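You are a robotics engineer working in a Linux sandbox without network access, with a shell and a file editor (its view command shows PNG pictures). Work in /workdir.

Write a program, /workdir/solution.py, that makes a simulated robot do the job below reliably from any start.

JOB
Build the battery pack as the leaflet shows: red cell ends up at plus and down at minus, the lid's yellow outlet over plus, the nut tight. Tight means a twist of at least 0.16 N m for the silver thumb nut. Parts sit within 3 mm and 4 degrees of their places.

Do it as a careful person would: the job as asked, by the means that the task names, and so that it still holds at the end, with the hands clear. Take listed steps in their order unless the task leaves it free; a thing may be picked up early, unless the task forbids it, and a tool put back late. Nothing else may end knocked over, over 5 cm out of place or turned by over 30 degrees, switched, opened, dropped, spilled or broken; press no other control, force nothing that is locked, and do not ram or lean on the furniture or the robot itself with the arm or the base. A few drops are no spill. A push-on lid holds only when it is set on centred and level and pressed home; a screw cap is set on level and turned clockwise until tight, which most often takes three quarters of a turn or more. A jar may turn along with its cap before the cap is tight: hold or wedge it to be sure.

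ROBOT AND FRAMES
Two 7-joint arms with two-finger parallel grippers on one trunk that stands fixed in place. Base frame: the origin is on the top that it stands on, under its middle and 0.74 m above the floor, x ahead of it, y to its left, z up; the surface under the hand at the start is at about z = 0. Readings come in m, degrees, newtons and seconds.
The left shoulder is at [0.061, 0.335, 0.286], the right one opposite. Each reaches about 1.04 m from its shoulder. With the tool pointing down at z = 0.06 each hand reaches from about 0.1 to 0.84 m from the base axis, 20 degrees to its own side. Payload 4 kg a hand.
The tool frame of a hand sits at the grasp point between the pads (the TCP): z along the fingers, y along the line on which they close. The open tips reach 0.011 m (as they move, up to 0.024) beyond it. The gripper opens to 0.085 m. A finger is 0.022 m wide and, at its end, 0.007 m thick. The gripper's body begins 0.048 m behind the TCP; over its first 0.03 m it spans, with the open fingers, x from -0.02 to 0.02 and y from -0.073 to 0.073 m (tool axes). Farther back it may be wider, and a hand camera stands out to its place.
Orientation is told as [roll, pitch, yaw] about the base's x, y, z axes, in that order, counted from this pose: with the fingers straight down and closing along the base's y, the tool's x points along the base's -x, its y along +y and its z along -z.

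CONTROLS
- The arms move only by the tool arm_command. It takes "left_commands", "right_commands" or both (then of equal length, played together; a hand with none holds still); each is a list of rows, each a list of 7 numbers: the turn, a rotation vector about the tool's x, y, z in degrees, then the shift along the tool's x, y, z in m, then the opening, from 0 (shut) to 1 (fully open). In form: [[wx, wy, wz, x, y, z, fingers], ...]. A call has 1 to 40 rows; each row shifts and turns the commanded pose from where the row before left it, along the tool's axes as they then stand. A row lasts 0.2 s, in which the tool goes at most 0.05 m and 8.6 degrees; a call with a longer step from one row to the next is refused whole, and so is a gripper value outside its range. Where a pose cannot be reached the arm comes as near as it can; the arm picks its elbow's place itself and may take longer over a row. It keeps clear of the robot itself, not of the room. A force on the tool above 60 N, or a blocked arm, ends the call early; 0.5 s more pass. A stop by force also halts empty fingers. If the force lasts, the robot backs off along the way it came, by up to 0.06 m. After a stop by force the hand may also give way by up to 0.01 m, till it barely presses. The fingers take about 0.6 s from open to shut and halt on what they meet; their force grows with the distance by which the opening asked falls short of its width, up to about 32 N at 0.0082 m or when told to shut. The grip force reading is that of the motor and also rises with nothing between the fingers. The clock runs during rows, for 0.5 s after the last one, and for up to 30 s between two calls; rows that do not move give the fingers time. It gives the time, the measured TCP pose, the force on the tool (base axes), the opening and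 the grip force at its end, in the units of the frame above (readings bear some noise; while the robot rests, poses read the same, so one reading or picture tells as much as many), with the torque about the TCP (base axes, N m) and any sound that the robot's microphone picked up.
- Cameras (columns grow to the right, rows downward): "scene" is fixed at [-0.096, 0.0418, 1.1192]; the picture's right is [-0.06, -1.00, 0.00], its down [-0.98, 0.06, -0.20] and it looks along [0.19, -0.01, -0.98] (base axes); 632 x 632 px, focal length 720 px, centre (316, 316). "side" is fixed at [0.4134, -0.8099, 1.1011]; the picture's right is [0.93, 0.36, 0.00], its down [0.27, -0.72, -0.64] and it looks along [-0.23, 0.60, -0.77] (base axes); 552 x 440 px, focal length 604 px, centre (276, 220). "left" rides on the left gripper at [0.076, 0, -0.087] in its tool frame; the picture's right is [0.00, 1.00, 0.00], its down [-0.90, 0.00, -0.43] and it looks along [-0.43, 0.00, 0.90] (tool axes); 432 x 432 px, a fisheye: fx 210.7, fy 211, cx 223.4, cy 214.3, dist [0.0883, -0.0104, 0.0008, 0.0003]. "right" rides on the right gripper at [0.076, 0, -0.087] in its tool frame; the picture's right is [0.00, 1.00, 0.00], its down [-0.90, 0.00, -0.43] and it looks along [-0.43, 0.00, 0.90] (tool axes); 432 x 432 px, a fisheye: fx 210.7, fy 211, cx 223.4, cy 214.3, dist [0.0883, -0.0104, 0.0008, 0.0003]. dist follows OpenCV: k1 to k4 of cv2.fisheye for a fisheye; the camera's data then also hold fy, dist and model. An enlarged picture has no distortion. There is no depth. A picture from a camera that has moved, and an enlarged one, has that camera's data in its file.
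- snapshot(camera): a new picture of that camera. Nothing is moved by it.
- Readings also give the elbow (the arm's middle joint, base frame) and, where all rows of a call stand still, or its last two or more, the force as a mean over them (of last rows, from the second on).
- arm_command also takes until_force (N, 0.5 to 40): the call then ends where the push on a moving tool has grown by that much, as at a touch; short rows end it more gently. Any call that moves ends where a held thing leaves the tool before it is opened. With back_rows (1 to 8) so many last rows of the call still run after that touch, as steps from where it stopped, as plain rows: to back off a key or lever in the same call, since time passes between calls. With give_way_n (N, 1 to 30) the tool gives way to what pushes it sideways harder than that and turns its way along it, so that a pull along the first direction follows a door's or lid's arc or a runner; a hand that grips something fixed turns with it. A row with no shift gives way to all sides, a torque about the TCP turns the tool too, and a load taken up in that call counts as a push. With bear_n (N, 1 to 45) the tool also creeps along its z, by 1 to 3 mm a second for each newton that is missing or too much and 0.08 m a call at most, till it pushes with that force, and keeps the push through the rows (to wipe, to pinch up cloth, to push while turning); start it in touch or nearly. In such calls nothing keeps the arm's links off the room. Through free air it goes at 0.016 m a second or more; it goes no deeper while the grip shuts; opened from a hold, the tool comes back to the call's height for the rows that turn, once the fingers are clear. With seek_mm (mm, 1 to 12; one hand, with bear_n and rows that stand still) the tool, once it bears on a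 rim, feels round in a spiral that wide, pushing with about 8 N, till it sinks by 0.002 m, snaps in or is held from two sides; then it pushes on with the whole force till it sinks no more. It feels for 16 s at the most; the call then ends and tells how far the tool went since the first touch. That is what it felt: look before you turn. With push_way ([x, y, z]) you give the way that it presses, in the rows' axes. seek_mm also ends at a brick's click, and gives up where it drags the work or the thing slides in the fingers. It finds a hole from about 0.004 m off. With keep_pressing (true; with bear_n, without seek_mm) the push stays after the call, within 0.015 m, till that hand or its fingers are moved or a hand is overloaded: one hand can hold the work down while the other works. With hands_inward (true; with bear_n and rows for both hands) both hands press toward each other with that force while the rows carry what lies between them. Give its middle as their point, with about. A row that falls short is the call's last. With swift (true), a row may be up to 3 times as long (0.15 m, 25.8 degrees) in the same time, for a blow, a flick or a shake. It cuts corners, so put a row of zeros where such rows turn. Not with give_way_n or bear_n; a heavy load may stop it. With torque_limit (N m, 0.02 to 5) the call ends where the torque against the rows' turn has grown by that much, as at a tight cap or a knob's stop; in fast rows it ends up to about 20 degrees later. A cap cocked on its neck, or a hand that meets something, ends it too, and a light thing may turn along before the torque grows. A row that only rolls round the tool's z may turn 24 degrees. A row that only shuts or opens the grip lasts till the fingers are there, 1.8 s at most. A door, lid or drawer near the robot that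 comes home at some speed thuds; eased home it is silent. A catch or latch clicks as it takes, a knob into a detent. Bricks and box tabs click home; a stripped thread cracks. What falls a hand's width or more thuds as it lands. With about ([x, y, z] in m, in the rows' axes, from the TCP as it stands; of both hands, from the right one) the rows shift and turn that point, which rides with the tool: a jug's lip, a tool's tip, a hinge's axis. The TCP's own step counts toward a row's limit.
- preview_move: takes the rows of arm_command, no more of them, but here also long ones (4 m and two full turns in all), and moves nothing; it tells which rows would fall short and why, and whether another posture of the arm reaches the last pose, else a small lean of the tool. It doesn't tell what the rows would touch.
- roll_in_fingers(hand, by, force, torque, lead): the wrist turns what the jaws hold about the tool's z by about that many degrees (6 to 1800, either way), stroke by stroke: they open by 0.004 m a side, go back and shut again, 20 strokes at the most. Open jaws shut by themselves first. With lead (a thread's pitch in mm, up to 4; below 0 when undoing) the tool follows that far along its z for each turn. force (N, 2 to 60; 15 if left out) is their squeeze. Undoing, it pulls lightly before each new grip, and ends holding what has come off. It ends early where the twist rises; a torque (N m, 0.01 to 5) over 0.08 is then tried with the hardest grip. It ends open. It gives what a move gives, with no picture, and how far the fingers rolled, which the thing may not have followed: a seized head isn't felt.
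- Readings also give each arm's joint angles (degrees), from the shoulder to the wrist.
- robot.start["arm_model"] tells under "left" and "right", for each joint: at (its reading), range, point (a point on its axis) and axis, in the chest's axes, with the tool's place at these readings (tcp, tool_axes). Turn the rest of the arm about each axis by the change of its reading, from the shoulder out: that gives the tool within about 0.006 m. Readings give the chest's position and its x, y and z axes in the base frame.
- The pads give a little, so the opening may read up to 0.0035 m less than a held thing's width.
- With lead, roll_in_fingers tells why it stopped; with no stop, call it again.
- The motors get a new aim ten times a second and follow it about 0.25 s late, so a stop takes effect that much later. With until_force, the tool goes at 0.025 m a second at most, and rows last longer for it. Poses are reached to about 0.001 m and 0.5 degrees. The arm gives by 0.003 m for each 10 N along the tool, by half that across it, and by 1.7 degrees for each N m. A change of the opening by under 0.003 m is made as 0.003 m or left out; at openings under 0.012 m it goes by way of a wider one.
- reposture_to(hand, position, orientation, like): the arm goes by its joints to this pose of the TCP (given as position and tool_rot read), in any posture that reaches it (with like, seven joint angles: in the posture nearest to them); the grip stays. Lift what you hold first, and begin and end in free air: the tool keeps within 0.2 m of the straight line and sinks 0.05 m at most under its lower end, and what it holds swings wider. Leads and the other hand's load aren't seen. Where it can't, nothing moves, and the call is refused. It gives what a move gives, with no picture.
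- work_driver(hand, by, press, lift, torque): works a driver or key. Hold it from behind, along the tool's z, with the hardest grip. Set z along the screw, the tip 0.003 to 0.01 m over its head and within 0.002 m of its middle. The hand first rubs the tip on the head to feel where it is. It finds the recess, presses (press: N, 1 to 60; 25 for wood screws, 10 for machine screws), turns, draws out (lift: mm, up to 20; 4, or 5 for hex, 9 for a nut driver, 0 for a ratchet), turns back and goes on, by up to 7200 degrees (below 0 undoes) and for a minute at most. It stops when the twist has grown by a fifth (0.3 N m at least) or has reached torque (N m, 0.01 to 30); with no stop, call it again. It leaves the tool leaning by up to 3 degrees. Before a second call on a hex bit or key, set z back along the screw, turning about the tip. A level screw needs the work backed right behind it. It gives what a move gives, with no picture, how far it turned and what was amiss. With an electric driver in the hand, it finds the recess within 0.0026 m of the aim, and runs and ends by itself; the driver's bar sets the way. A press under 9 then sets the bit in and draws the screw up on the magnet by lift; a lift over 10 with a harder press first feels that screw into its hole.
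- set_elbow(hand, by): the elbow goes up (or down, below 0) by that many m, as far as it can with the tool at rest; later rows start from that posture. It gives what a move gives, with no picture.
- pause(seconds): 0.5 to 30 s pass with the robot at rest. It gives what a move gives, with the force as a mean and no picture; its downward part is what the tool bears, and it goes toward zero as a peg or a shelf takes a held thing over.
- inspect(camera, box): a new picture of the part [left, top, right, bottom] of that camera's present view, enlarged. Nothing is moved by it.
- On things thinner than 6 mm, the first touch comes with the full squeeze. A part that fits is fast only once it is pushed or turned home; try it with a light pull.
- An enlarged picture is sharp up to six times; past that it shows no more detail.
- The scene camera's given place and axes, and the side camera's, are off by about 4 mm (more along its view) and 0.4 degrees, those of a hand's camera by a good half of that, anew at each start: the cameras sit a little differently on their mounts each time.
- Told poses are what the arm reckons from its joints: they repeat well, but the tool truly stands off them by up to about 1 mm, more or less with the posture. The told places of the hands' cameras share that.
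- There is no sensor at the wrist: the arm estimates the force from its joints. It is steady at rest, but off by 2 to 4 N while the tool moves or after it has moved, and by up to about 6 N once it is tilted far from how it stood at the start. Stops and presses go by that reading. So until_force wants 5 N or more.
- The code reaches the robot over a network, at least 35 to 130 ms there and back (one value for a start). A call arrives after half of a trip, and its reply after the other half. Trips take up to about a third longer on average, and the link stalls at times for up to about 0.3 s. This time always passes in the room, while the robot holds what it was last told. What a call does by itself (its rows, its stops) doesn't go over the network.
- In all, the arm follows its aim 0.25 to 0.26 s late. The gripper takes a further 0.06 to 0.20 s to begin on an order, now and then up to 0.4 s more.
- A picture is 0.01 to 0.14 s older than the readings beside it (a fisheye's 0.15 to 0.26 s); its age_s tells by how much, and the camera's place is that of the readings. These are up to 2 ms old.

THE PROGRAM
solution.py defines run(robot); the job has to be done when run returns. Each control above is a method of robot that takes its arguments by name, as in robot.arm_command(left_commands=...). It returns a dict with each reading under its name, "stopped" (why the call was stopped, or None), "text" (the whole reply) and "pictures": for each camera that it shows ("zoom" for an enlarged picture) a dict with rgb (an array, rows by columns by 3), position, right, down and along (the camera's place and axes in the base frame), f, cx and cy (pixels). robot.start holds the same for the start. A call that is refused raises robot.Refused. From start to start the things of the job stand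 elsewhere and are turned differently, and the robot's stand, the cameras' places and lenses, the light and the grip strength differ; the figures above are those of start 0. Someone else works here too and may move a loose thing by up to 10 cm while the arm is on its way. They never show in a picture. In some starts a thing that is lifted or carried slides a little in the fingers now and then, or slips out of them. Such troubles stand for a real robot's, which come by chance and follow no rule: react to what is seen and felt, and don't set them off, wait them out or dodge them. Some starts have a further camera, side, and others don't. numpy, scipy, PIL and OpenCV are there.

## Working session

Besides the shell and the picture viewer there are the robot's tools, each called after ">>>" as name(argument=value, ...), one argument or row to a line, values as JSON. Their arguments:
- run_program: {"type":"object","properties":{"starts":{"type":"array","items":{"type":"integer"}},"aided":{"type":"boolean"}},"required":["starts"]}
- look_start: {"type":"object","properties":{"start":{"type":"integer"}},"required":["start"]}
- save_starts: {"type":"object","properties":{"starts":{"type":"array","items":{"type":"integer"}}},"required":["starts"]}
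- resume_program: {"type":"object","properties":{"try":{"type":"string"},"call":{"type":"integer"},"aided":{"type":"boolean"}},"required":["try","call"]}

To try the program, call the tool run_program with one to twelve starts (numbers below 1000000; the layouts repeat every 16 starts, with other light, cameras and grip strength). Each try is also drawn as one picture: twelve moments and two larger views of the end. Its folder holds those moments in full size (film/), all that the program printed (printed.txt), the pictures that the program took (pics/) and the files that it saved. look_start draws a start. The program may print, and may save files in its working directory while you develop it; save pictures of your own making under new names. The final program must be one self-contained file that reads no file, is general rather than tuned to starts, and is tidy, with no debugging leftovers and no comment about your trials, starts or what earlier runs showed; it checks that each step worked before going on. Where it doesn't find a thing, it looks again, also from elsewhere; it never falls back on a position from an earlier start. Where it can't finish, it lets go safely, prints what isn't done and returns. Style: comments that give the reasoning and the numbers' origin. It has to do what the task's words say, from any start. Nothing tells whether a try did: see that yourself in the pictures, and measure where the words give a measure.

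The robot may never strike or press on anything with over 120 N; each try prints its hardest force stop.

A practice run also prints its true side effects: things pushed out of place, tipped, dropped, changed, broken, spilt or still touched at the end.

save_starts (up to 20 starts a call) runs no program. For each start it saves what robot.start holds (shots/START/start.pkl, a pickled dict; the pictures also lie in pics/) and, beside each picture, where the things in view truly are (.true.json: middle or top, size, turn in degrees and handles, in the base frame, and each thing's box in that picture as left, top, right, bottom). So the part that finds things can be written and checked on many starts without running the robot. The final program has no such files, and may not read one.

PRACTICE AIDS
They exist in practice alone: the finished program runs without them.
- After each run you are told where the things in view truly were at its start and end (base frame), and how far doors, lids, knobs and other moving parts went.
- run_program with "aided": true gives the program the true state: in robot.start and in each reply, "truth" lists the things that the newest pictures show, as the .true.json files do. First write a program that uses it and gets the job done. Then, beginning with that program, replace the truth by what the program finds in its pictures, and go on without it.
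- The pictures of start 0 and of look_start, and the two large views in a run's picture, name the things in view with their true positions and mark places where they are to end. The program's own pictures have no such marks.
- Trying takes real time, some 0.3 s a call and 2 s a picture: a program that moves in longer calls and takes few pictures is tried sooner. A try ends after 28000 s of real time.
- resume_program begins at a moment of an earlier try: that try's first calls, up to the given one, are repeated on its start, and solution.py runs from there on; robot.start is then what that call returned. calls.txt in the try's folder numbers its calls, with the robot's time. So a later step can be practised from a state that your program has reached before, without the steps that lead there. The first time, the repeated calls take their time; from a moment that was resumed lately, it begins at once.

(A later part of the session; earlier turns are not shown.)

```bash
cd /workdir; cat dev/src/30_arm.py dev/src/40_bench.py
```

```text
# ---------------------------------------------------------------------- arms

FINGERS_DOWN = np.diag([-1.0, 1, -1])
FULL_OPENING = 0.085
PAD_HALF = 0.011           # half the width of a finger
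WRIST = 0.31               # from the TCP back to the wrist's middle, as in the arm's model
UPPER_ARM, FOREARM = 0.42, 0.315
CARRY_HEIGHT = 0.108       # hand and load travel above the post, the highest thing on the mat
LIFTS = (0.03, 0.07, 0.13, 0.2)   # extra height for a way that would dip or pass too near something


class Setback(Exception):
    """A try at a step has come to nothing; the step is taken up anew."""


def tip_length(width):
    """How far the fingertips reach beyond the TCP at this opening."""
    return np.interp(width, [0, 0.03, 0.045, 0.065, 0.085], [0.024, 0.023, 0.0215, 0.0175, 0.011])


def finger_boxes(width):
    """Tip, finger and links of either side, as (low, high) corners in the tool frame."""
    gap, tip = width / 2, tip_length(width)
    boxes = [((-PAD_HALF, gap, tip - 0.007), (PAD_HALF, gap + 0.0075, tip)),
             ((-PAD_HALF, gap, tip - 0.037), (PAD_HALF, gap + 0.015, tip - 0.007)),
             ((-0.0195, gap + 0.002, -0.048), (0.0195, gap + 0.031, tip - 0.033))]
    return boxes + [((x0, -y0, z0), (x1, -y1, z1)) for (x0, y0, z0), (x1, y1, z1) in boxes]


BODY_BOXES = [((-0.020, -0.068, -0.100), (0.020, 0.068, -0.048)),    # palm and knuckles
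              ((-0.038, -0.040, -0.170), (0.038, 0.040, -0.080)),    # motor
              ((0.040, -0.016, -0.122), (0.096, 0.016, -0.080)),     # camera
              ((-0.056, -0.020, -0.122), (-0.030, 0.020, -0.083)),   # its plug
              ((0.030, -0.046, -0.168), (0.075, 0.046, -0.142)),     # the wrist's sensor
              ((-0.042, -0.042, -0.360), (0.042, 0.042, -0.170))]    # wrist


def skin(box, spacing, margin):
    """Points on a box's faces, each with the distance that it is to keep from things."""
    lines = [np.linspace(a, b, 2 + int(abs(b - a) / spacing)) for a, b in zip(*box)]
    points = np.array(list(itertools.product(*lines)))
    points = points[(np.isclose(points, box[0]) | np.isclose(points, box[1])).any(1)]
    return np.c_[points, np.full(len(points), margin)]


BODY_SKIN = np.vstack([skin(box, 0.022, 0.005) for box in BODY_BOXES])


@functools.cache
def hand_skin(width):
    return np.vstack([skin(box, 0.009, 0.0005) for box in finger_boxes(width)] + [BODY_SKIN])


class Room:
    """What is in the way: boxes and upright cylinders, each as (pose, low, high, is round)."""

    def __init__(self, solids):
        low, high = (np.array([solid[i] for solid in solids], float) for i in (1, 2))
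        self.inverse = inv(np.array([solid[0] for solid in solids]) @ pose((low + high) / 2))
        self.half = (high - low)[:, :, None] / 2
        self.is_round = np.array([solid[3] for solid in solids])

    def distance(self, points):
        """Each point's distance from the nearest solid; below 0 inside."""
        local = self.inverse[:, :3, :3] @ points.T + self.inverse[:, :3, 3:]
        radial = np.hypot(local[self.is_round, 0], local[self.is_round, 1])
        local[self.is_round, 0], local[self.is_round, 1] = radial, 0
        excess = abs(local) - self.half
        return (norm(np.maximum(excess, 0), axis=1) + np.minimum(excess.max(1), 0)).min(0)

    def clearance(self, tool, outline):
        """The room to spare round the outline at this pose of the tool; below 0 where it does not fit."""
        points = carried(tool, outline[:, :3])
        if np.any(points[:, 2] < outline[:, 3]):
            return -1.0
        return (self.distance(points) - outline[:, 3]).min()


def lowest(tool, outline):
    return carried(tool, outline[:, :3])[:, 2].min()


def solid(thing):
    return thing.pose, thing.model.low, thing.model.high, thing.model.is_round


def tool_pose(place, yaw, lean=np.zeros(3)):
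    """Fingers down, turned by `yaw`, then leaned by a level rotation vector."""
    return pose(place, Rotation.from_rotvec(lean, degrees=True).as_matrix() @ turn(Z, yaw) @ FINGERS_DOWN)


def yaw_of(tool):
    upright = tool[:3, :3] @ FINGERS_DOWN
    return np.degrees(np.arctan2(upright[1, 0] - upright[0, 1], upright[0, 0] + upright[1, 1]))


def straight(start, end, stride=0.03):
    """Poses from start to end, the short way, no further apart than a row may go."""
    step = np.r_[end[:3, 3] - start[:3, 3], turn_vector(end[:3, :3] @ start[:3, :3].T)]
    count = int(max(norm(step[:3]) / stride, norm(step[3:]) / 8)) + 1
    return list(nudged(start, np.outer(np.arange(1, count + 1) / count, step)))


@dataclasses.dataclass(eq=False)
class Stop:
    """A place on an arm's way."""
    tool: np.ndarray
    joints: np.ndarray


class Arm:
    """One arm, with the pose that it was last told (`aim`) and what it holds (`load`)."""

    def __init__(self, rig, side):
        self.rig, self.side = rig, side
        start = rig.robot.start
        self.shoulder = np.add(start["chest position"], start["arm_model"][side]["point"][1])
        self.joint_ends = np.array(start["arm_model"][side]["range"])[:, 1]
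        way = 1 if side == "right" else -1   # the joints about a link's length turn the other way on the left
        self.signs = np.array([way, 1, -way, 1, -way, 1, -way])
        self.aim, self.opening, self.ordered = self.tool, FULL_OPENING, FULL_OPENING
        self.load = None    # a Thing, with its pose in the tool frame
        self.shell = None   # the shell as this arm reckons it, once it has looked
        self.camera = Camera(rig.robot, side, self.blinds, self)

    def reading(self, name):
        return np.array(self.rig.readings[f"{self.side}_{name}"], float)

    @property
    def tool(self):
        rotation = Rotation.from_euler("xyz", self.reading("tool_rot"), degrees=True).as_matrix()
        return pose(self.reading("position"), rotation @ FINGERS_DOWN)

    def blinds(self):
        """The corners of the parts of the hand that its camera sees."""
        boxes = finger_boxes(float(self.reading("grip_width"))) + [((-0.02, -0.068, -0.078), (0.02, 0.068, -0.048))]
        return [carried(self.tool, corners(*box)) for box in boxes]

    def outline(self):
        """Points on the hand and its load, in the tool frame."""
        points = hand_skin(round(self.opening, 3))
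        return np.vstack([points, load_skin(self.load)]) if self.load else points

    def solids(self):
        """The links and the hand, with 2 cm or so to spare."""
        joints = self.shoulder, self.reading("elbow"), carried(self.tool, -WRIST * Z)
        links = [(pose(a, resting(unit(b - a)).T), (-0.07, -0.07, -0.07), (0.07, 0.07, norm(b - a) + 0.07), True)
                 for a, b in zip(joints, joints[1:])]
        return links + [(self.tool, (-0.085, -0.1, -WRIST), (0.125, 0.1, 0.05), False)]

    # What the arm can reach. The links' small sideways offsets are left out,
    # which puts the tool off by some 6 mm; the robot works out the exact angles.

    def posture(self, tool, like=0):
        """The joint angles for this pose, with the elbow as high as it goes and the forearm twisted most nearly `like`."""
        wrist = carried(tool, -WRIST * Z) - self.shoulder
        bend = np.arccos(np.clip((wrist @ wrist - UPPER_ARM ** 2 - FOREARM ** 2) / (2 * UPPER_ARM * FOREARM), -1, 1))
        pitch = np.radians(angle(Z, wrist)) - np.arctan2(FOREARM * np.sin(bend), UPPER_ARM + FOREARM * np.cos(bend))
        hand = (turn(Z, bearing(wrist)) @ turn(Y, np.degrees(pitch + bend))).T @ tool[:3, :3]
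        twist = np.radians(like * self.signs[4])
        way = np.copysign(1, hand[:2, 2] @ [np.cos(twist), np.sin(twist)])   # the wrist can bend either way
        return self.signs * [bearing(wrist), np.degrees(pitch), 0, np.degrees(bend), bearing(way * hand[:, 2]),
                             way * angle(Z, hand[:, 2]), bearing(way * hand[2] * [1, -1, 0])]

    def tools_at(self, joints):
        """The tool's pose for each row of joint angles."""
        rotation, place = np.eye(3), self.shoulder
        for angles, axis, length in zip((joints * self.signs).T, (Z, Y) * 4, (0, UPPER_ARM, 0, FOREARM, 0, 0, WRIST)):
            rotation = rotation @ turn(axis, angles)
            place = place + length * rotation[:, :, 2]
        return pose(place, rotation @ turn(Z, 180))

    def twist(self, tool):
        """How far the last joint is turned anticlockwise from having the camera face away from the shoulder."""
        return -(self.posture(tool) * self.signs)[6]

    def strain(self, tool):
        """A cost for nearing the joints' ends or a straight wrist; infinite beyond the ends."""
        wrist = carried(tool, -WRIST * Z) - self.shoulder
        if not 0.25 < norm(wrist) < 0.728 or norm(wrist[:2]) < 0.12:
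            return np.inf
        *_, bend, twist = joints = abs(self.posture(tool))
        if np.any(joints > self.joint_ends - [20, 5, 5, 0, 5, 5, 10]):
            return np.inf
        return (twist / 125) ** 4 + max(0, 0.28 - norm(wrist), norm(wrist) - 0.69) * 30 + max(0, 2 - bend / 10)

    def rows(self, path):
        path = [self.aim, *path]
        moves = [inv(a) @ b for a, b in zip(path, path[1:])]
        order = self.ordered / FULL_OPENING
        return {f"{self.side}_commands": [[*map(float, turn_vector(move[:3, :3])), *map(float, move[:3, 3]), order]
                                          for move in moves]}

    def can_reach(self, tool):
        """Whether the robot knows a posture for this pose that is clear of itself."""
        text = self.rig.robot.preview_move(**self.rows([tool]))["text"]
        return "every row is in reach" in text or "another posture of the arm reaches" in text

    def hover(self, tool, room, outline):
        """The pose above this one at which the hand may travel: clear of tall things too, if it can be."""
        low = shifted(tool, max(0, CARRY_HEIGHT - lowest(tool, outline)) * Z)
        for lift in np.arange(0, 0.36 - low[2, 3], 0.015):
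            above = shifted(low, lift * Z)
            if self.strain(above) == np.inf:
                break
            if room.clearance(above, outline) >= 0.006:
                return above
        return low

    def surroundings(self, room):
        return [room] + [Room(arm.solids()) for arm in self.rig.arms if arm is not self]

    def leg(self, start, end, rooms, outline):
        """Stops along the way on which all joints turn evenly; none if the hand does not stay high and clear.

        The robot accepts only ways that keep near a straight line, as they do
        while no joint but the last turns by more than 50 degrees.
        """
        change = abs(end.joints - start.joints)
        count = 1 + int(change[:6].max() / 50)
        each = 1 + int(change.max() / 3 / count)
        joints = np.linspace(start.joints, end.joints, count * each + 1)
        path = self.tools_at(joints)
        path[:, :3, 3] += np.linspace(start.tool[:3, 3] - path[0, :3, 3], end.tool[:3, 3] - path[-1, :3, 3], len(path))
        # The way may be as narrow as its ends are, and as low as its start.
        margins = [min(0.006, *(room.clearance(stop.tool, outline) for stop in (start, end))) - 0.003 for room in rooms]
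        floor = min(CARRY_HEIGHT, lowest(start.tool, outline)) - 0.006
        for tool in path:
            if lowest(tool, outline) < floor or any(room.clearance(tool, outline) < margin
                                                    for room, margin in zip(rooms, margins)):
                return []
        return [*map(Stop, path[each:-1:each], joints[each:-1:each]), end]

    def drawn_in(self, tool):
        """A pose on the way to or from this one, with the hand upright in the open space before the shoulder."""
        ahead = np.clip(bearing(tool[:3, 3] - self.shoulder), -50, 50)
        return tool_pose(self.shoulder + turn(Z, ahead) @ [0.33, 0, 0.07], ahead + 180 + np.clip(self.twist(tool), -90, 90))

    def route(self, start, goal, room, outline):
        """The stops of the shortest clear way from a stop to a pose, if there is any.

        The way may rise at either end and pass through the space before the shoulder.
        """
        rooms = self.surroundings(room)
        leg = functools.cache(lambda a, b: self.leg(a, b, rooms, outline))

        def stops(tools, like=0):
            return [Stop(tool, self.posture(tool, like)) for tool in tools
                    if self.strain(tool) < np.inf and min(room.clearance(tool, outline) for room in rooms) >= 0]

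        ends = stops([goal])
        choices = [stops([shifted(start.tool, lift * Z) for lift in LIFTS], start.joints[4]),
                   stops([self.drawn_in(start.tool)]), stops([self.drawn_in(goal)]),
                   stops([shifted(goal, lift * Z) for lift in LIFTS])] if ends else []
        ways = [[start, *filter(None, way)] for way in itertools.product(*([None, *vias] for vias in choices), ends)]
        ways.sort(key=lambda way: sum(20 + norm(b.joints - a.joints) for a, b in zip(way, way[1:])))
        for way in ways:
            if all(map(leg, way, way[1:])):
                return sum(map(leg, way, way[1:]), [])
        return []

    def way_to(self, goal, room, outline):
        return self.route(Stop(self.aim, self.reading("joint angles")), goal, room, outline)

    # Moving.

    def act(self, end, control, **arguments):
        """Makes one call that is to end at this pose, and returns why it was stopped, or None."""
        stopped = self.rig.call(control, **arguments)
        self.aim = self.tool if stopped else end
        if self.load and self.reading("grip_width") < self.opening - 0.005:
            name, self.load = self.load.model.name, None
            raise Setback(f"the {name} slipped out of the fingers")
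        return stopped

    def follow(self, path, **options):
        for first in range(0, len(path), 40):
            leg = path[first:first + 40]
            stopped = self.act(leg[-1], "arm_command", **self.rows(leg), **options)
            if stopped:
                return stopped
        return None

    def move(self, path):
        """Follows a path through free air and comes to rest at its end."""
        end = path[-1]
        for _ in range(3):
            # The arm lags by 0.25 s and the pictures by as much again.
            stopped = self.follow(path + [end] * 3)
            if stopped:
                raise Setback(f"the {self.side} arm was stopped: {stopped}")
            error = np.r_[self.tool[:3, 3] - end[:3, 3], turn_vector(self.tool[:3, :3] @ end[:3, :3].T)]
            if norm(error[:3]) < 0.0012 and norm(error[3:]) < 0.8:
                # Part of the error is chance and part has crept into the aim.
                self.aim = nudged(end, error / 2)
                return
            self.aim = self.tool
            if norm(error[:3]) > 0.02:
                break
            path = straight(self.aim, end)
        raise Setback(f"the {self.side} arm did not reach its goal")

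    def swing_to(self, stop, halvings=2):
        """Goes by the joints, which unlike long rows keeps the elbow up; tells whether the robot agreed."""
        angles = Rotation.from_matrix(stop.tool[:3, :3] @ FINGERS_DOWN).as_euler("xyz", degrees=True)
        try:
            stopped = self.act(stop.tool, "reposture_to", hand=self.side, position=stop.tool[:3, 3].tolist(),
                               orientation=angles.tolist(), like=stop.joints.tolist())
        except self.rig.robot.Refused:   # a way that is refused whole may be accepted in halves
            joints = (self.reading("joint angles") + stop.joints) / 2
            halves = Stop(self.tools_at(joints[None])[0], joints), stop
            return halvings > 0 and all(self.swing_to(half, halvings - 1) for half in halves)
        if stopped:
            raise Setback(f"the {self.side} arm was stopped: {stopped}")
        return True

    def travel(self, goal, room):
        """Goes to a pose in free air; tells whether there was a way."""
        self.rise(room)
        stops = self.way_to(goal, room, self.outline())
        if not stops or not all(map(self.swing_to, stops)):
            return False
        self.move([goal])
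        return True

    def rise(self, room):
        """Goes straight up to where the hand may travel, or as far as the joints let it."""
        above = self.hover(self.aim, room, self.outline())
        if above[2, 3] > self.aim[2, 3] + 0.002:
            stopped = self.follow(straight(self.aim, above, 0.02) + [above])
            if stopped:
                raise Setback(f"the {self.side} arm was stopped: {stopped}")
            self.aim = self.tool

    def lower(self, goal, force=9):
        """Goes down to the goal, gently, or till it meets something; tells whether it did meet."""
        met = self.follow(straight(self.aim, goal, 0.01), until_force=force) is not None
        if met:   # the aim stays on the way down
            self.aim = shifted(goal, (self.tool[2, 3] - goal[2, 3]) * Z)
        return met

    def press(self, path, **options):
        """Follows the path while bearing down with 12 N, twice the most by which the force reading errs."""
        self.follow(path, bear_n=12, push_way=(-self.aim[2, :3]).tolist(), **options)
        self.aim = self.tool

    def set_fingers(self, width):
        if width > 0:
            self.load = None
        self.opening = self.ordered = min(width, FULL_OPENING)
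        self.follow([self.aim] * 3)

    def grip(self, width):
        """Shuts the fingers; tells whether they stopped on something of that width."""
        self.set_fingers(0)
        self.opening = width
        return -0.004 < self.reading("grip_width") - width < 0.002


def load_skin(load):
    points = skin((load.model.low, load.model.high), 0.02, 0.0)
    return np.c_[carried(load.pose, points[:, :3]), points[:, 3]]


class Rig:
    """The robot, with its latest readings."""

    def __init__(self, robot):
        self.robot, self.readings = robot, robot.start
        self.arms = [Arm(self, "right"), Arm(self, "left")]
        self.cameras = [Camera(robot, name, self.blinds) for name in ("scene", "side")
                        if name in robot.start["pictures"]]

    def blinds(self):
        """The corners of boxes that lie within the arms' links."""
        cube, boxes = corners([-0.03] * 3, [0.03] * 3), []
        for arm in self.arms:
            joints = [arm.shoulder * [1, 1, 0], arm.shoulder, arm.reading("elbow"),
                      *carried(arm.tool, [-WRIST * Z, -0.06 * Z])]
            boxes += [np.vstack([a + cube, b + cube]) for a, b in zip(joints, joints[1:])]
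        return boxes

    def call(self, control, **arguments):
        self.readings = getattr(self.robot, control)(**arguments)
        return self.readings["stopped"]


# --------------------------------------------------------------------- bench

PARTS = (CELL, SPACER, LID, NUT)
THREAD = 0.006   # the nut is set on this far above its seat
PITCH = 0.001    # of the 6 mm post's thread

# Where each part ends, in the shell's frame, whose x points to the outer plus.
SPACER_SEAT, NUT_SEAT = Thing(SPACER, pose(0.0275 * Z)), Thing(NUT, pose(0.0625 * Z))
SEATS = [Thing(CELL, pose([x, 0, 0.009], resting(Z if k % 2 == 0 else -Z)), floor=SHELL_TOP)
         for k, x in enumerate(HOLES)] + [SPACER_SEAT, Thing(LID, pose(0.045 * Z)), NUT_SEAT]

# The robot's own foot, the plate on it, its pole, the arms' bases and the room that their shoulders need.
ROBOT_SOLIDS = [(np.eye(4), (-0.052, -0.052, 0), (0.052, 0.052, 0.09), True),
                (np.eye(4), (-0.09, -0.02, 0.085), (0.08, 0.02, 0.106), False),
                (np.eye(4), (-0.03, -0.03, 0), (0.03, 0.03, 0.6), True)]
ROBOT_SOLIDS += [(pose([0.06, y, 0]), (-radius, -radius, low), (radius, radius, high), True)
                 for y in (0.335, -0.335) for radius, low, high in ((0.06, 0, 0.35), (0.08, 0.2, 0.5))]


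def seated_at(seat, shell):
    return Thing(seat.model, shell.pose @ seat.pose, floor=seat.floor)


class Bench:
    """What is believed to be where."""

    def __init__(self):
        self.shell, self.rack, self.leaflets = None, None, []
        self.loose = []     # parts that are not yet in the pack, with their matches as weights
        self.filled = []    # seats
        self.mirages = []   # matches that a closer look did not bear out
        self.stalls = 0     # tries since a seat was last filled
        self.random = np.random.default_rng(0)

    def whim(self):
        """A chance cost that grows while nothing comes of the tries, so that they differ."""
        return 3 * max(0, self.stalls - 2) * self.random.random()

    def due(self):
        """The kind of part that goes in next, in the leaflet's order."""
        return next((model for model in PARTS if self.open_seats(model)), None)

    def open_seats(self, model):
        return [seat for seat in SEATS if seat.model is model and seat not in self.filled]

    def candidates(self, model):
        """As many of the best matches as there are parts missing."""
        things = sorted((thing for thing in self.loose if thing.model is model), key=lambda t: -t.match)
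        return things[:len(self.open_seats(model))]

    def is_complete(self):
        return bool(self.rack and self.leaflets) and all(
            len(self.candidates(model)) == len(self.open_seats(model)) for model in PARTS)

    def room(self, without=None):
        things = [self.rack, *self.leaflets, *itertools.chain(*map(self.candidates, PARTS))]
        solids = list(ROBOT_SOLIDS)
        if self.shell:
            things += [self.shell] + [seated_at(seat, self.shell) for seat in self.filled]
            foot = pose(-SHELL_TOP * Z) @ self.shell.pose
            solids += [(foot, (-0.078, -0.026, 0), (0.078, 0.026, SHELL_FOOT), False),   # the plate
                       (foot, (-0.061, -0.019, 0), (0.061, 0.019, 0.012), False),        # its rim
                       (foot, (-0.005, -0.005, 0), (0.005, 0.005, POST_TOP), True)]
        if not self.leaflets:   # till one is seen, it may stand anywhere beyond the work
            front = self.shell.place[0] + 0.2 if self.shell else 0.45
            solids.append((np.eye(4), (front + 0.05, -2, 0), (2, 2, 0.27), False))
        return Room(solids + [solid(thing) for thing in things if thing and thing is not without])

    def supports(self):
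        """What a part may lie on or stand in: (thing, height of its top, depth of its holes)."""
        supports = [(self.shell, SHELL_TOP, 0.026)] + [(self.rack, RACK_TOP, 0.024)] * bool(self.rack)
        if len(self.filled) >= 4:
            top = 0.086 if len(self.filled) >= 6 else 0.078
            supports[0] = (self.shell, top, 0)
        return supports

    def is_plausible(self, thing, view):
        """Whether a match is in the work area and is no drawing, nor a glint on another thing."""
        x, y = thing.place[:2] - self.shell.place[:2]
        if abs(y) > 0.5 or abs(x) > 0.4 or Room(ROBOT_SOLIDS).distance(thing.place[None])[0] < 0:
            return False
        if thing.model is not self.due() and inside(self.shell, thing.place):   # it cannot have fallen there yet
            return False
        seated = [seated_at(seat, self.shell) for seat in self.filled]
        if any(other.model is thing.model and clash(thing, other) for other in seated):
            return False
        covers = list(self.leaflets)
        if thing.model is NUT:
            covers += [other for other in self.loose + seated if other.model is CELL]
        sight = thing.place + np.outer(np.arange(0, 0.4, 0.005), unit(view.eye - thing.place))
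        return not covers or Room([solid(cover) for cover in covers]).distance(sight).min() > 0.004

    def note_leaflets(self, view):
        found = [thing for thing in detect_leaflets(view, self.shell) if thing.match > LEAFLET.least]
        self.leaflets = distinct(self.leaflets + found)

    def note(self, view, close=False):
        """Takes in and returns the parts that the view shows; what it should show and doesn't loses weight."""
        seen = []
        racks = detect(view, RACK, expected=[self.rack.place] if self.rack else [], most=0 if close else 8)
        for rack in racks[:1]:
            whole = view.shows(carried(rack.pose, corners(RACK.low, RACK.high))).mean() > 0.8
            if rack.match > RACK.least and whole and self.is_plausible(rack, view):
                self.rack = rack
        for model in PARTS:
            if not self.open_seats(model):
                continue
            known = [thing for thing in self.loose if thing.model is model and view.shows(thing.place)[0]]
            found = detect(view, model, self.supports(), [thing.place for thing in known], most=5 if close else 10)
            for thing in found:
                if not close and any(mirage.model is model and clash(thing, mirage) for mirage in self.mirages):
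                    thing.match /= 2
            found = [thing for thing in found if thing.match > model.least and self.is_plausible(thing, view)]
            for thing in known:
                thing.match *= 0.25 if close and view.shows(spine(thing)).all() else 0.75
            self.loose = [thing for thing in self.loose if thing.match > 0.25 and not any(
                thing.model is model and clash(thing, new) for new in found)] + found
            seen += found
        return seen

    def forget(self, thing):
        self.loose = [other for other in self.loose if other is not thing]
```

```bash
cd /workdir; cat dev/src/50_plan.py
```

```text
# ------------------------------------------------------------------ planning
# A plan is one grip and the place to which it takes the part. The hand may
# lean about the line on which it closes, so one plan can turn a part by a
# quarter turn: gripped leaning one way, set down leaning the other.

LEANS = (0, 6, -6, 12, -12, 18, -18, 25, -25, 35, -35, 45, -45, 55, -55, 65, -65)
SIDE_GAP = 0.006   # between pad and part before the grip


@dataclasses.dataclass(eq=False)
class Plan:
    arm: Arm
    part: Thing
    grip: np.ndarray      # the tool's pose in the part's frame
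    width: float
    up: np.ndarray        # the part's direction that is to point up
    moves_left: int       # after this one; 0 if this one seats the part
    seat: Thing = None
    place: np.ndarray = None   # where the part's origin is to go
    across: float = 0.0        # the bearing of the tool's y there
    cost: float = 0.0

    @property
    def tool(self):
        return self.part.pose @ self.grip

    @property
    def opening(self):
        outlet = 0.008 * abs(self.grip[2, 1]) * (self.part.model is LID)   # a finger may have to pass it
        return min(self.width + 2 * (SIDE_GAP + outlet), FULL_OPENING)

    @property
    def load(self):
        return Thing(self.part.model, inv(self.grip))

    def release(self, load):
        """The tool's pose that brings the load, as it sits in the fingers, to its place."""
        rotation = resting(load.pose[:3, :3] @ self.up)
        rotation = turn(Z, self.across - bearing(rotation[:, 1])) @ rotation
        return pose(self.place - rotation @ load.place, rotation)


def seat_ups(seat):
    return [Z, -Z] if seat.model is SPACER else [seat.up]


def turns_needed(model, up, seats):
    """Quarter turns from resting with `up` up to the way that a seat takes it."""
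    best = max(up @ wanted for seat in seats for wanted in seat_ups(seat))
    # A bar is too long to be gripped by its ends, so from its side it goes by way of its end.
    on_side = not model.is_round and abs(up[1]) > 0.7
    return 0 if best > 0.85 else 2 if best < -0.5 or on_side else 1


def rest_height(model, up):
    if model.is_round and abs(up[2]) < 0.5:
        return model.high[0]
    return -(corners(model.low, model.high) @ up).min()


def holds(part):
    """Ways to pinch the part: (cost, closing direction, width, point between the pads)."""
    model, size = part.model, part.model.high - part.model.low
    if model.is_round:
        level = unit(np.cross(Z, part.up + 1e-6 * X))
        points = [(0, 0.0)]
        if model is CELL:   # near its top, if it stands, so that the fingers stay out of its hole
            points = [(0, 0.016 * np.sign(part.up[2]))] if abs(part.up[2]) > 0.7 else [(0, 0.0), (1, 0.018), (1, -0.018)]
        ways = [(cost, axis, size[0], z * Z) for cost, z in points
                for axis in turn(Z, np.arange(0.0, 180, 15)) @ level]
        ways.append((2, Z, size[2], (model.low + model.high) / 2))
    else:
        ways = [(40 * abs(x), Y, size[1], x * X) for x in (0, 0.02, -0.02, 0.04, -0.04)]
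        ways += [(40 * abs(x), Z, -2 * model.low[2], x * X) for x in (0, 0.02, -0.02)]
    return [(cost + 8 * abs(axis @ part.up), axis, *rest) for cost, axis, *rest in ways if abs(axis @ part.up) < 0.45]


def shallower(grip, width, up, height):
    """The grip slid up along its pads till the fingertips clear a surface `height` under the part's origin."""
    tips = [(x, y, tip_length(width)) for x in (-PAD_HALF, PAD_HALF) for y in (-width / 2 - 0.013, width / 2 + 0.013)]
    way = up - grip[:3, 1] * (grip[:3, 1] @ up)
    return shifted(grip, max(0, 0.002 - height - (carried(grip, tips) @ up).min()) * way / (way @ up))


def grips(part, seats):
    """All grips that get the part on, or at least elsewhere: (cost, grip, width, up, moves left)."""
    model = part.model
    turns = turns_needed(model, part.up, seats)
    underside = min(part.place[2], -(model.edges[:, :3] @ part.up).min()) if part.floor < 0 else 1.0
    for cost, axis, width, point in holds(part):
        if not model.is_round:
            ups = [up for up in (*np.eye(3), *-np.eye(3)) if abs(up @ axis) < 0.1]
        elif axis is Z:
            ups = [unit(part.up * [1, 1, 0])]
        else:
            ups = [Z, -Z, np.cross(axis, Z), np.cross(Z, axis)]
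        ups = [(up, turns_needed(model, up, seats)) for up in ups]
        ups = [(up, left) for up, left in ups if left < turns or (left == turns and up @ part.up > 0.7)]
        down = unit(axis * (part.up @ axis) - part.up)
        for lean, z in zip(LEANS, turn(axis, np.array(LEANS, float)) @ down):
            for (up, left), y in itertools.product(ups, (axis, -axis)):
                end_lean = angle(z, -up)
                if end_lean > 66:
                    continue
                # The tips pass 12 mm beyond the point, or as far as the table lets them.
                grip = pose(point + (0.012 - tip_length(width)) * z, np.c_[np.cross(y, z), y, z])
                grip = shallower(shallower(grip, width, part.up, underside), width, up, rest_height(model, up))
                x, _, depth = carried(inv(grip), point)
                hold = min(PAD_HALF - abs(x), tip_length(width) - depth)
                if hold < -0.002:
                    continue
                price = cost + (lean ** 2 + end_lean ** 2) / 900 + (abs(lean) + end_lean) / 20
                price += 800 * max(0, 0.003 - hold)
                yield price + 30 * (left + 1), grip, width, up, left + 1
                if left > 0 or (model is SPACER and point.any()):   # held off its middle, it would rock on the post's collar
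                    continue
                if model is not NUT and end_lean < 26:
                    yield price, grip, width, up, 0
                elif end_lean < 1:
                    # The wrist turns the nut, so it must be held straight, and
                    # high enough for the tips to stay off the lid.
                    yield price, shallower(grip, width, up, rest_height(model, up) - 0.003), width, up, 0


def cramped(clearance):
    """A cost for passing close to other things; infinite where there is no room."""
    return np.inf if clearance < 0 else 4 * max(0, 1 - clearance / 0.012) ** 2


def pose_cost(arm, tool, room, opening):
    """The cost of going down to this pose; infinite if the hand cannot."""
    above = shifted(tool, 0.11 * Z)
    cost = arm.strain(tool) + arm.strain(above) / 4
    if cost < np.inf and abs(arm.posture(tool) - arm.posture(above)).max() > 90:   # the wrist would flip on the way
        return np.inf
    for lift in (0, 0.025, 0.05):
        if cost < np.inf:
            cost += cramped(room.clearance(shifted(tool, lift * Z), hand_skin(round(opening, 3)))) / (1 + 80 * lift)
    return cost


def aimed_at(point, distance, arm, yaw):
    """Poses of the hand that point at the point from above, at any yaw, upright or leaning in the arm's plane."""
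    sideways = unit(np.cross(Z, point - arm.shoulder))
    return [tool_pose(point, yaw + spin, lean * sideways) @ pose(-distance * Z)
            for spin, lean in itertools.product(range(0, 360, 30), (0, 15, -15, 30, -30, 45))]


def free_spots(arm, bench, room, model):
    """Points on the bare table, in easy reach and well away from everything, the best first."""
    x, y, _ = bench.shell.place
    spots = np.array([(a, b, 0.0) for a in np.arange(x - 0.16, x + 0.2, 0.02) for b in np.arange(y - 0.3, y + 0.31, 0.02)])
    space = np.minimum(room.distance(spots + 0.003 * Z), room.distance(spots + 0.09 * Z))
    radius = norm((spots - arm.shoulder)[:, :2], axis=1)
    cost = 60 * np.maximum(0, 0.11 - space) + 3 * norm(spots - bench.shell.place, axis=1) + 8 * abs(radius - 0.45)
    cost += 30 * np.maximum(0, 0.2 - spots[:, 0])   # close to the robot a leaning hand finds no room
    cost += [bench.whim() for _ in spots]
    chosen = []
    for i in np.argsort(cost):
        if (space[i] > model.high[0] + 0.03 and 0.28 < radius[i] < 0.66 and spots[i, 0] > 0.08
                and all(norm(spots[i] - spot) > 0.05 for _, spot in chosen)):
            chosen.append((cost[i], spots[i]))
    return chosen[:8]


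def endings(plan, load, bench, room, spots, most):
    """The plan with the best few places to which it can take the load, each with the cost of that ending."""
    arm, model = plan.arm, load.model
    if plan.moves_left:
        places = [(cost, None, spot + rest_height(model, plan.up) * Z, across)
                  for cost, spot in spots for across in range(0, 360, 30)]
    else:
        # The fingers only find room on either side of the row.
        row = bearing(arm.shell.pose[:3, 0])
        places = [(0, seat, carried(arm.shell.pose, seat.place) + THREAD * (model is NUT) * Z, row + side)
                  for seat in bench.open_seats(model) if any(up @ plan.up > 0.9 for up in seat_ups(seat))
                  for side in (range(0, 360, 30) if model is NUT else (90, -90))]
    found = []
    for cost, seat, place, across in places:
        if len(found) == most and cost > found[-1].cost:
            break
        ending = dataclasses.replace(plan, seat=seat, place=place, across=across)
        tool = ending.release(load)
        if seat and model is LID and (tool @ load.pose)[:3, 0] @ arm.shell.pose[:3, 0] < 0:
            continue
        if seat and model is NUT:   # leave the wrist room to turn clockwise
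            cost += abs(arm.twist(tool) - 70) / 15
        ending.cost = cost + pose_cost(arm, tool, room, plan.opening)
        if ending.cost < np.inf:
            found = sorted(found + [ending], key=lambda other: other.cost)[:most]
    return found


def plans(part, arms, bench):
    """Plans for the part, the best first. `arms` gives a cost for each arm that may be used.

    Only the plan at the head of the queue is checked for room and given its
    ending; it then queues again with its full cost.
    """
    room, itself = bench.room(without=part), Room([solid(part)])
    spots = {arm: free_spots(arm, bench, room, part.model) for arm in arms}
    tickets, queue, tried = itertools.count(), [], 0
    for cost, *details in grips(part, bench.open_seats(part.model)):
        queue += [(cost + price + bench.whim(), next(tickets), Plan(arm, part, *details)) for arm, price in arms.items()]
    heapq.heapify(queue)
    while queue and tried < 400:
        cost, _, plan = heapq.heappop(queue)
        if plan.place is not None:
            yield dataclasses.replace(plan, cost=cost)
            continue
        cost += pose_cost(plan.arm, plan.tool, room, plan.opening)
        if cost == np.inf or itself.distance(carried(plan.tool, BODY_SKIN[:, :3])).min() < 0.004:
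            continue
        tried += plan.moves_left > 0
        for ending in endings(plan, plan.load, bench, room, spots[plan.arm], 2):
            heapq.heappush(queue, (cost + ending.cost, next(tickets), ending))


def outlook(plan, load, arms, bench):
    """The cost of an ending on the table together with that of the best plan from there on."""
    part = Thing(load.model, plan.release(load) @ load.pose)
    sequel = next(plans(part, dict.fromkeys(arms, 0), bench), None)
    return plan.cost + (sequel.cost if sequel else 1000)


def is_feasible(plan, bench):
    """Whether there is a way to the grip and on to its ending, and the robot agrees with both poses."""
    arm, room = plan.arm, bench.room(without=plan.part)
    hand = hand_skin(round(plan.opening, 3))
    outline = np.vstack([hand, load_skin(plan.load)])
    goals = plan.tool, plan.release(plan.load)
    start, end = (arm.hover(goal, room, outline) for goal in goals)
    other_arm = arm.surroundings(room)[1]
    return (min(other_arm.clearance(tool, hand) for tool in (*goals, start, end)) > 0.01
            and arm.way_to(arm.hover(plan.tool, room, hand), room, hand)
            and arm.route(Stop(start, arm.posture(start)), end, room, outline)
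            and all(map(arm.can_reach, goals)))


def drags(part, arm, bench):
    """Strokes of the shut fingers, on the part's top, that draw it 5 cm into the open: (cost, arm, start, shift)."""
    room = bench.room(without=part)
    body = carried(part.pose, skin((part.model.low, part.model.high), 0.01, 0)[:, :3])

    def confinement(shift):
        gaps = [room.distance(body + share * shift).min() for share in (0, 0.3, 0.6, 1)]
        radius = norm((part.place + shift - arm.shoulder)[:2])
        return 100 * (min(gaps) < gaps[0] - 0.002) - 200 * min(gaps[-1], 0.05) + 30 * abs(radius - 0.45) + bench.whim()

    shifts = sorted(((confinement(shift), shift) for shift in 0.05 * around(12)), key=lambda pair: pair[0])[:3]
    for start in aimed_at(part.place + 0.006 * Z, tip_length(0), arm, 0):
        cost = pose_cost(arm, start, room, 0) + angle(start[:3, 2], -Z) / 10
        for price, shift in shifts if cost < np.inf else []:
            yield cost + price + pose_cost(arm, shifted(start, shift), room, 0), arm, start, shift
```

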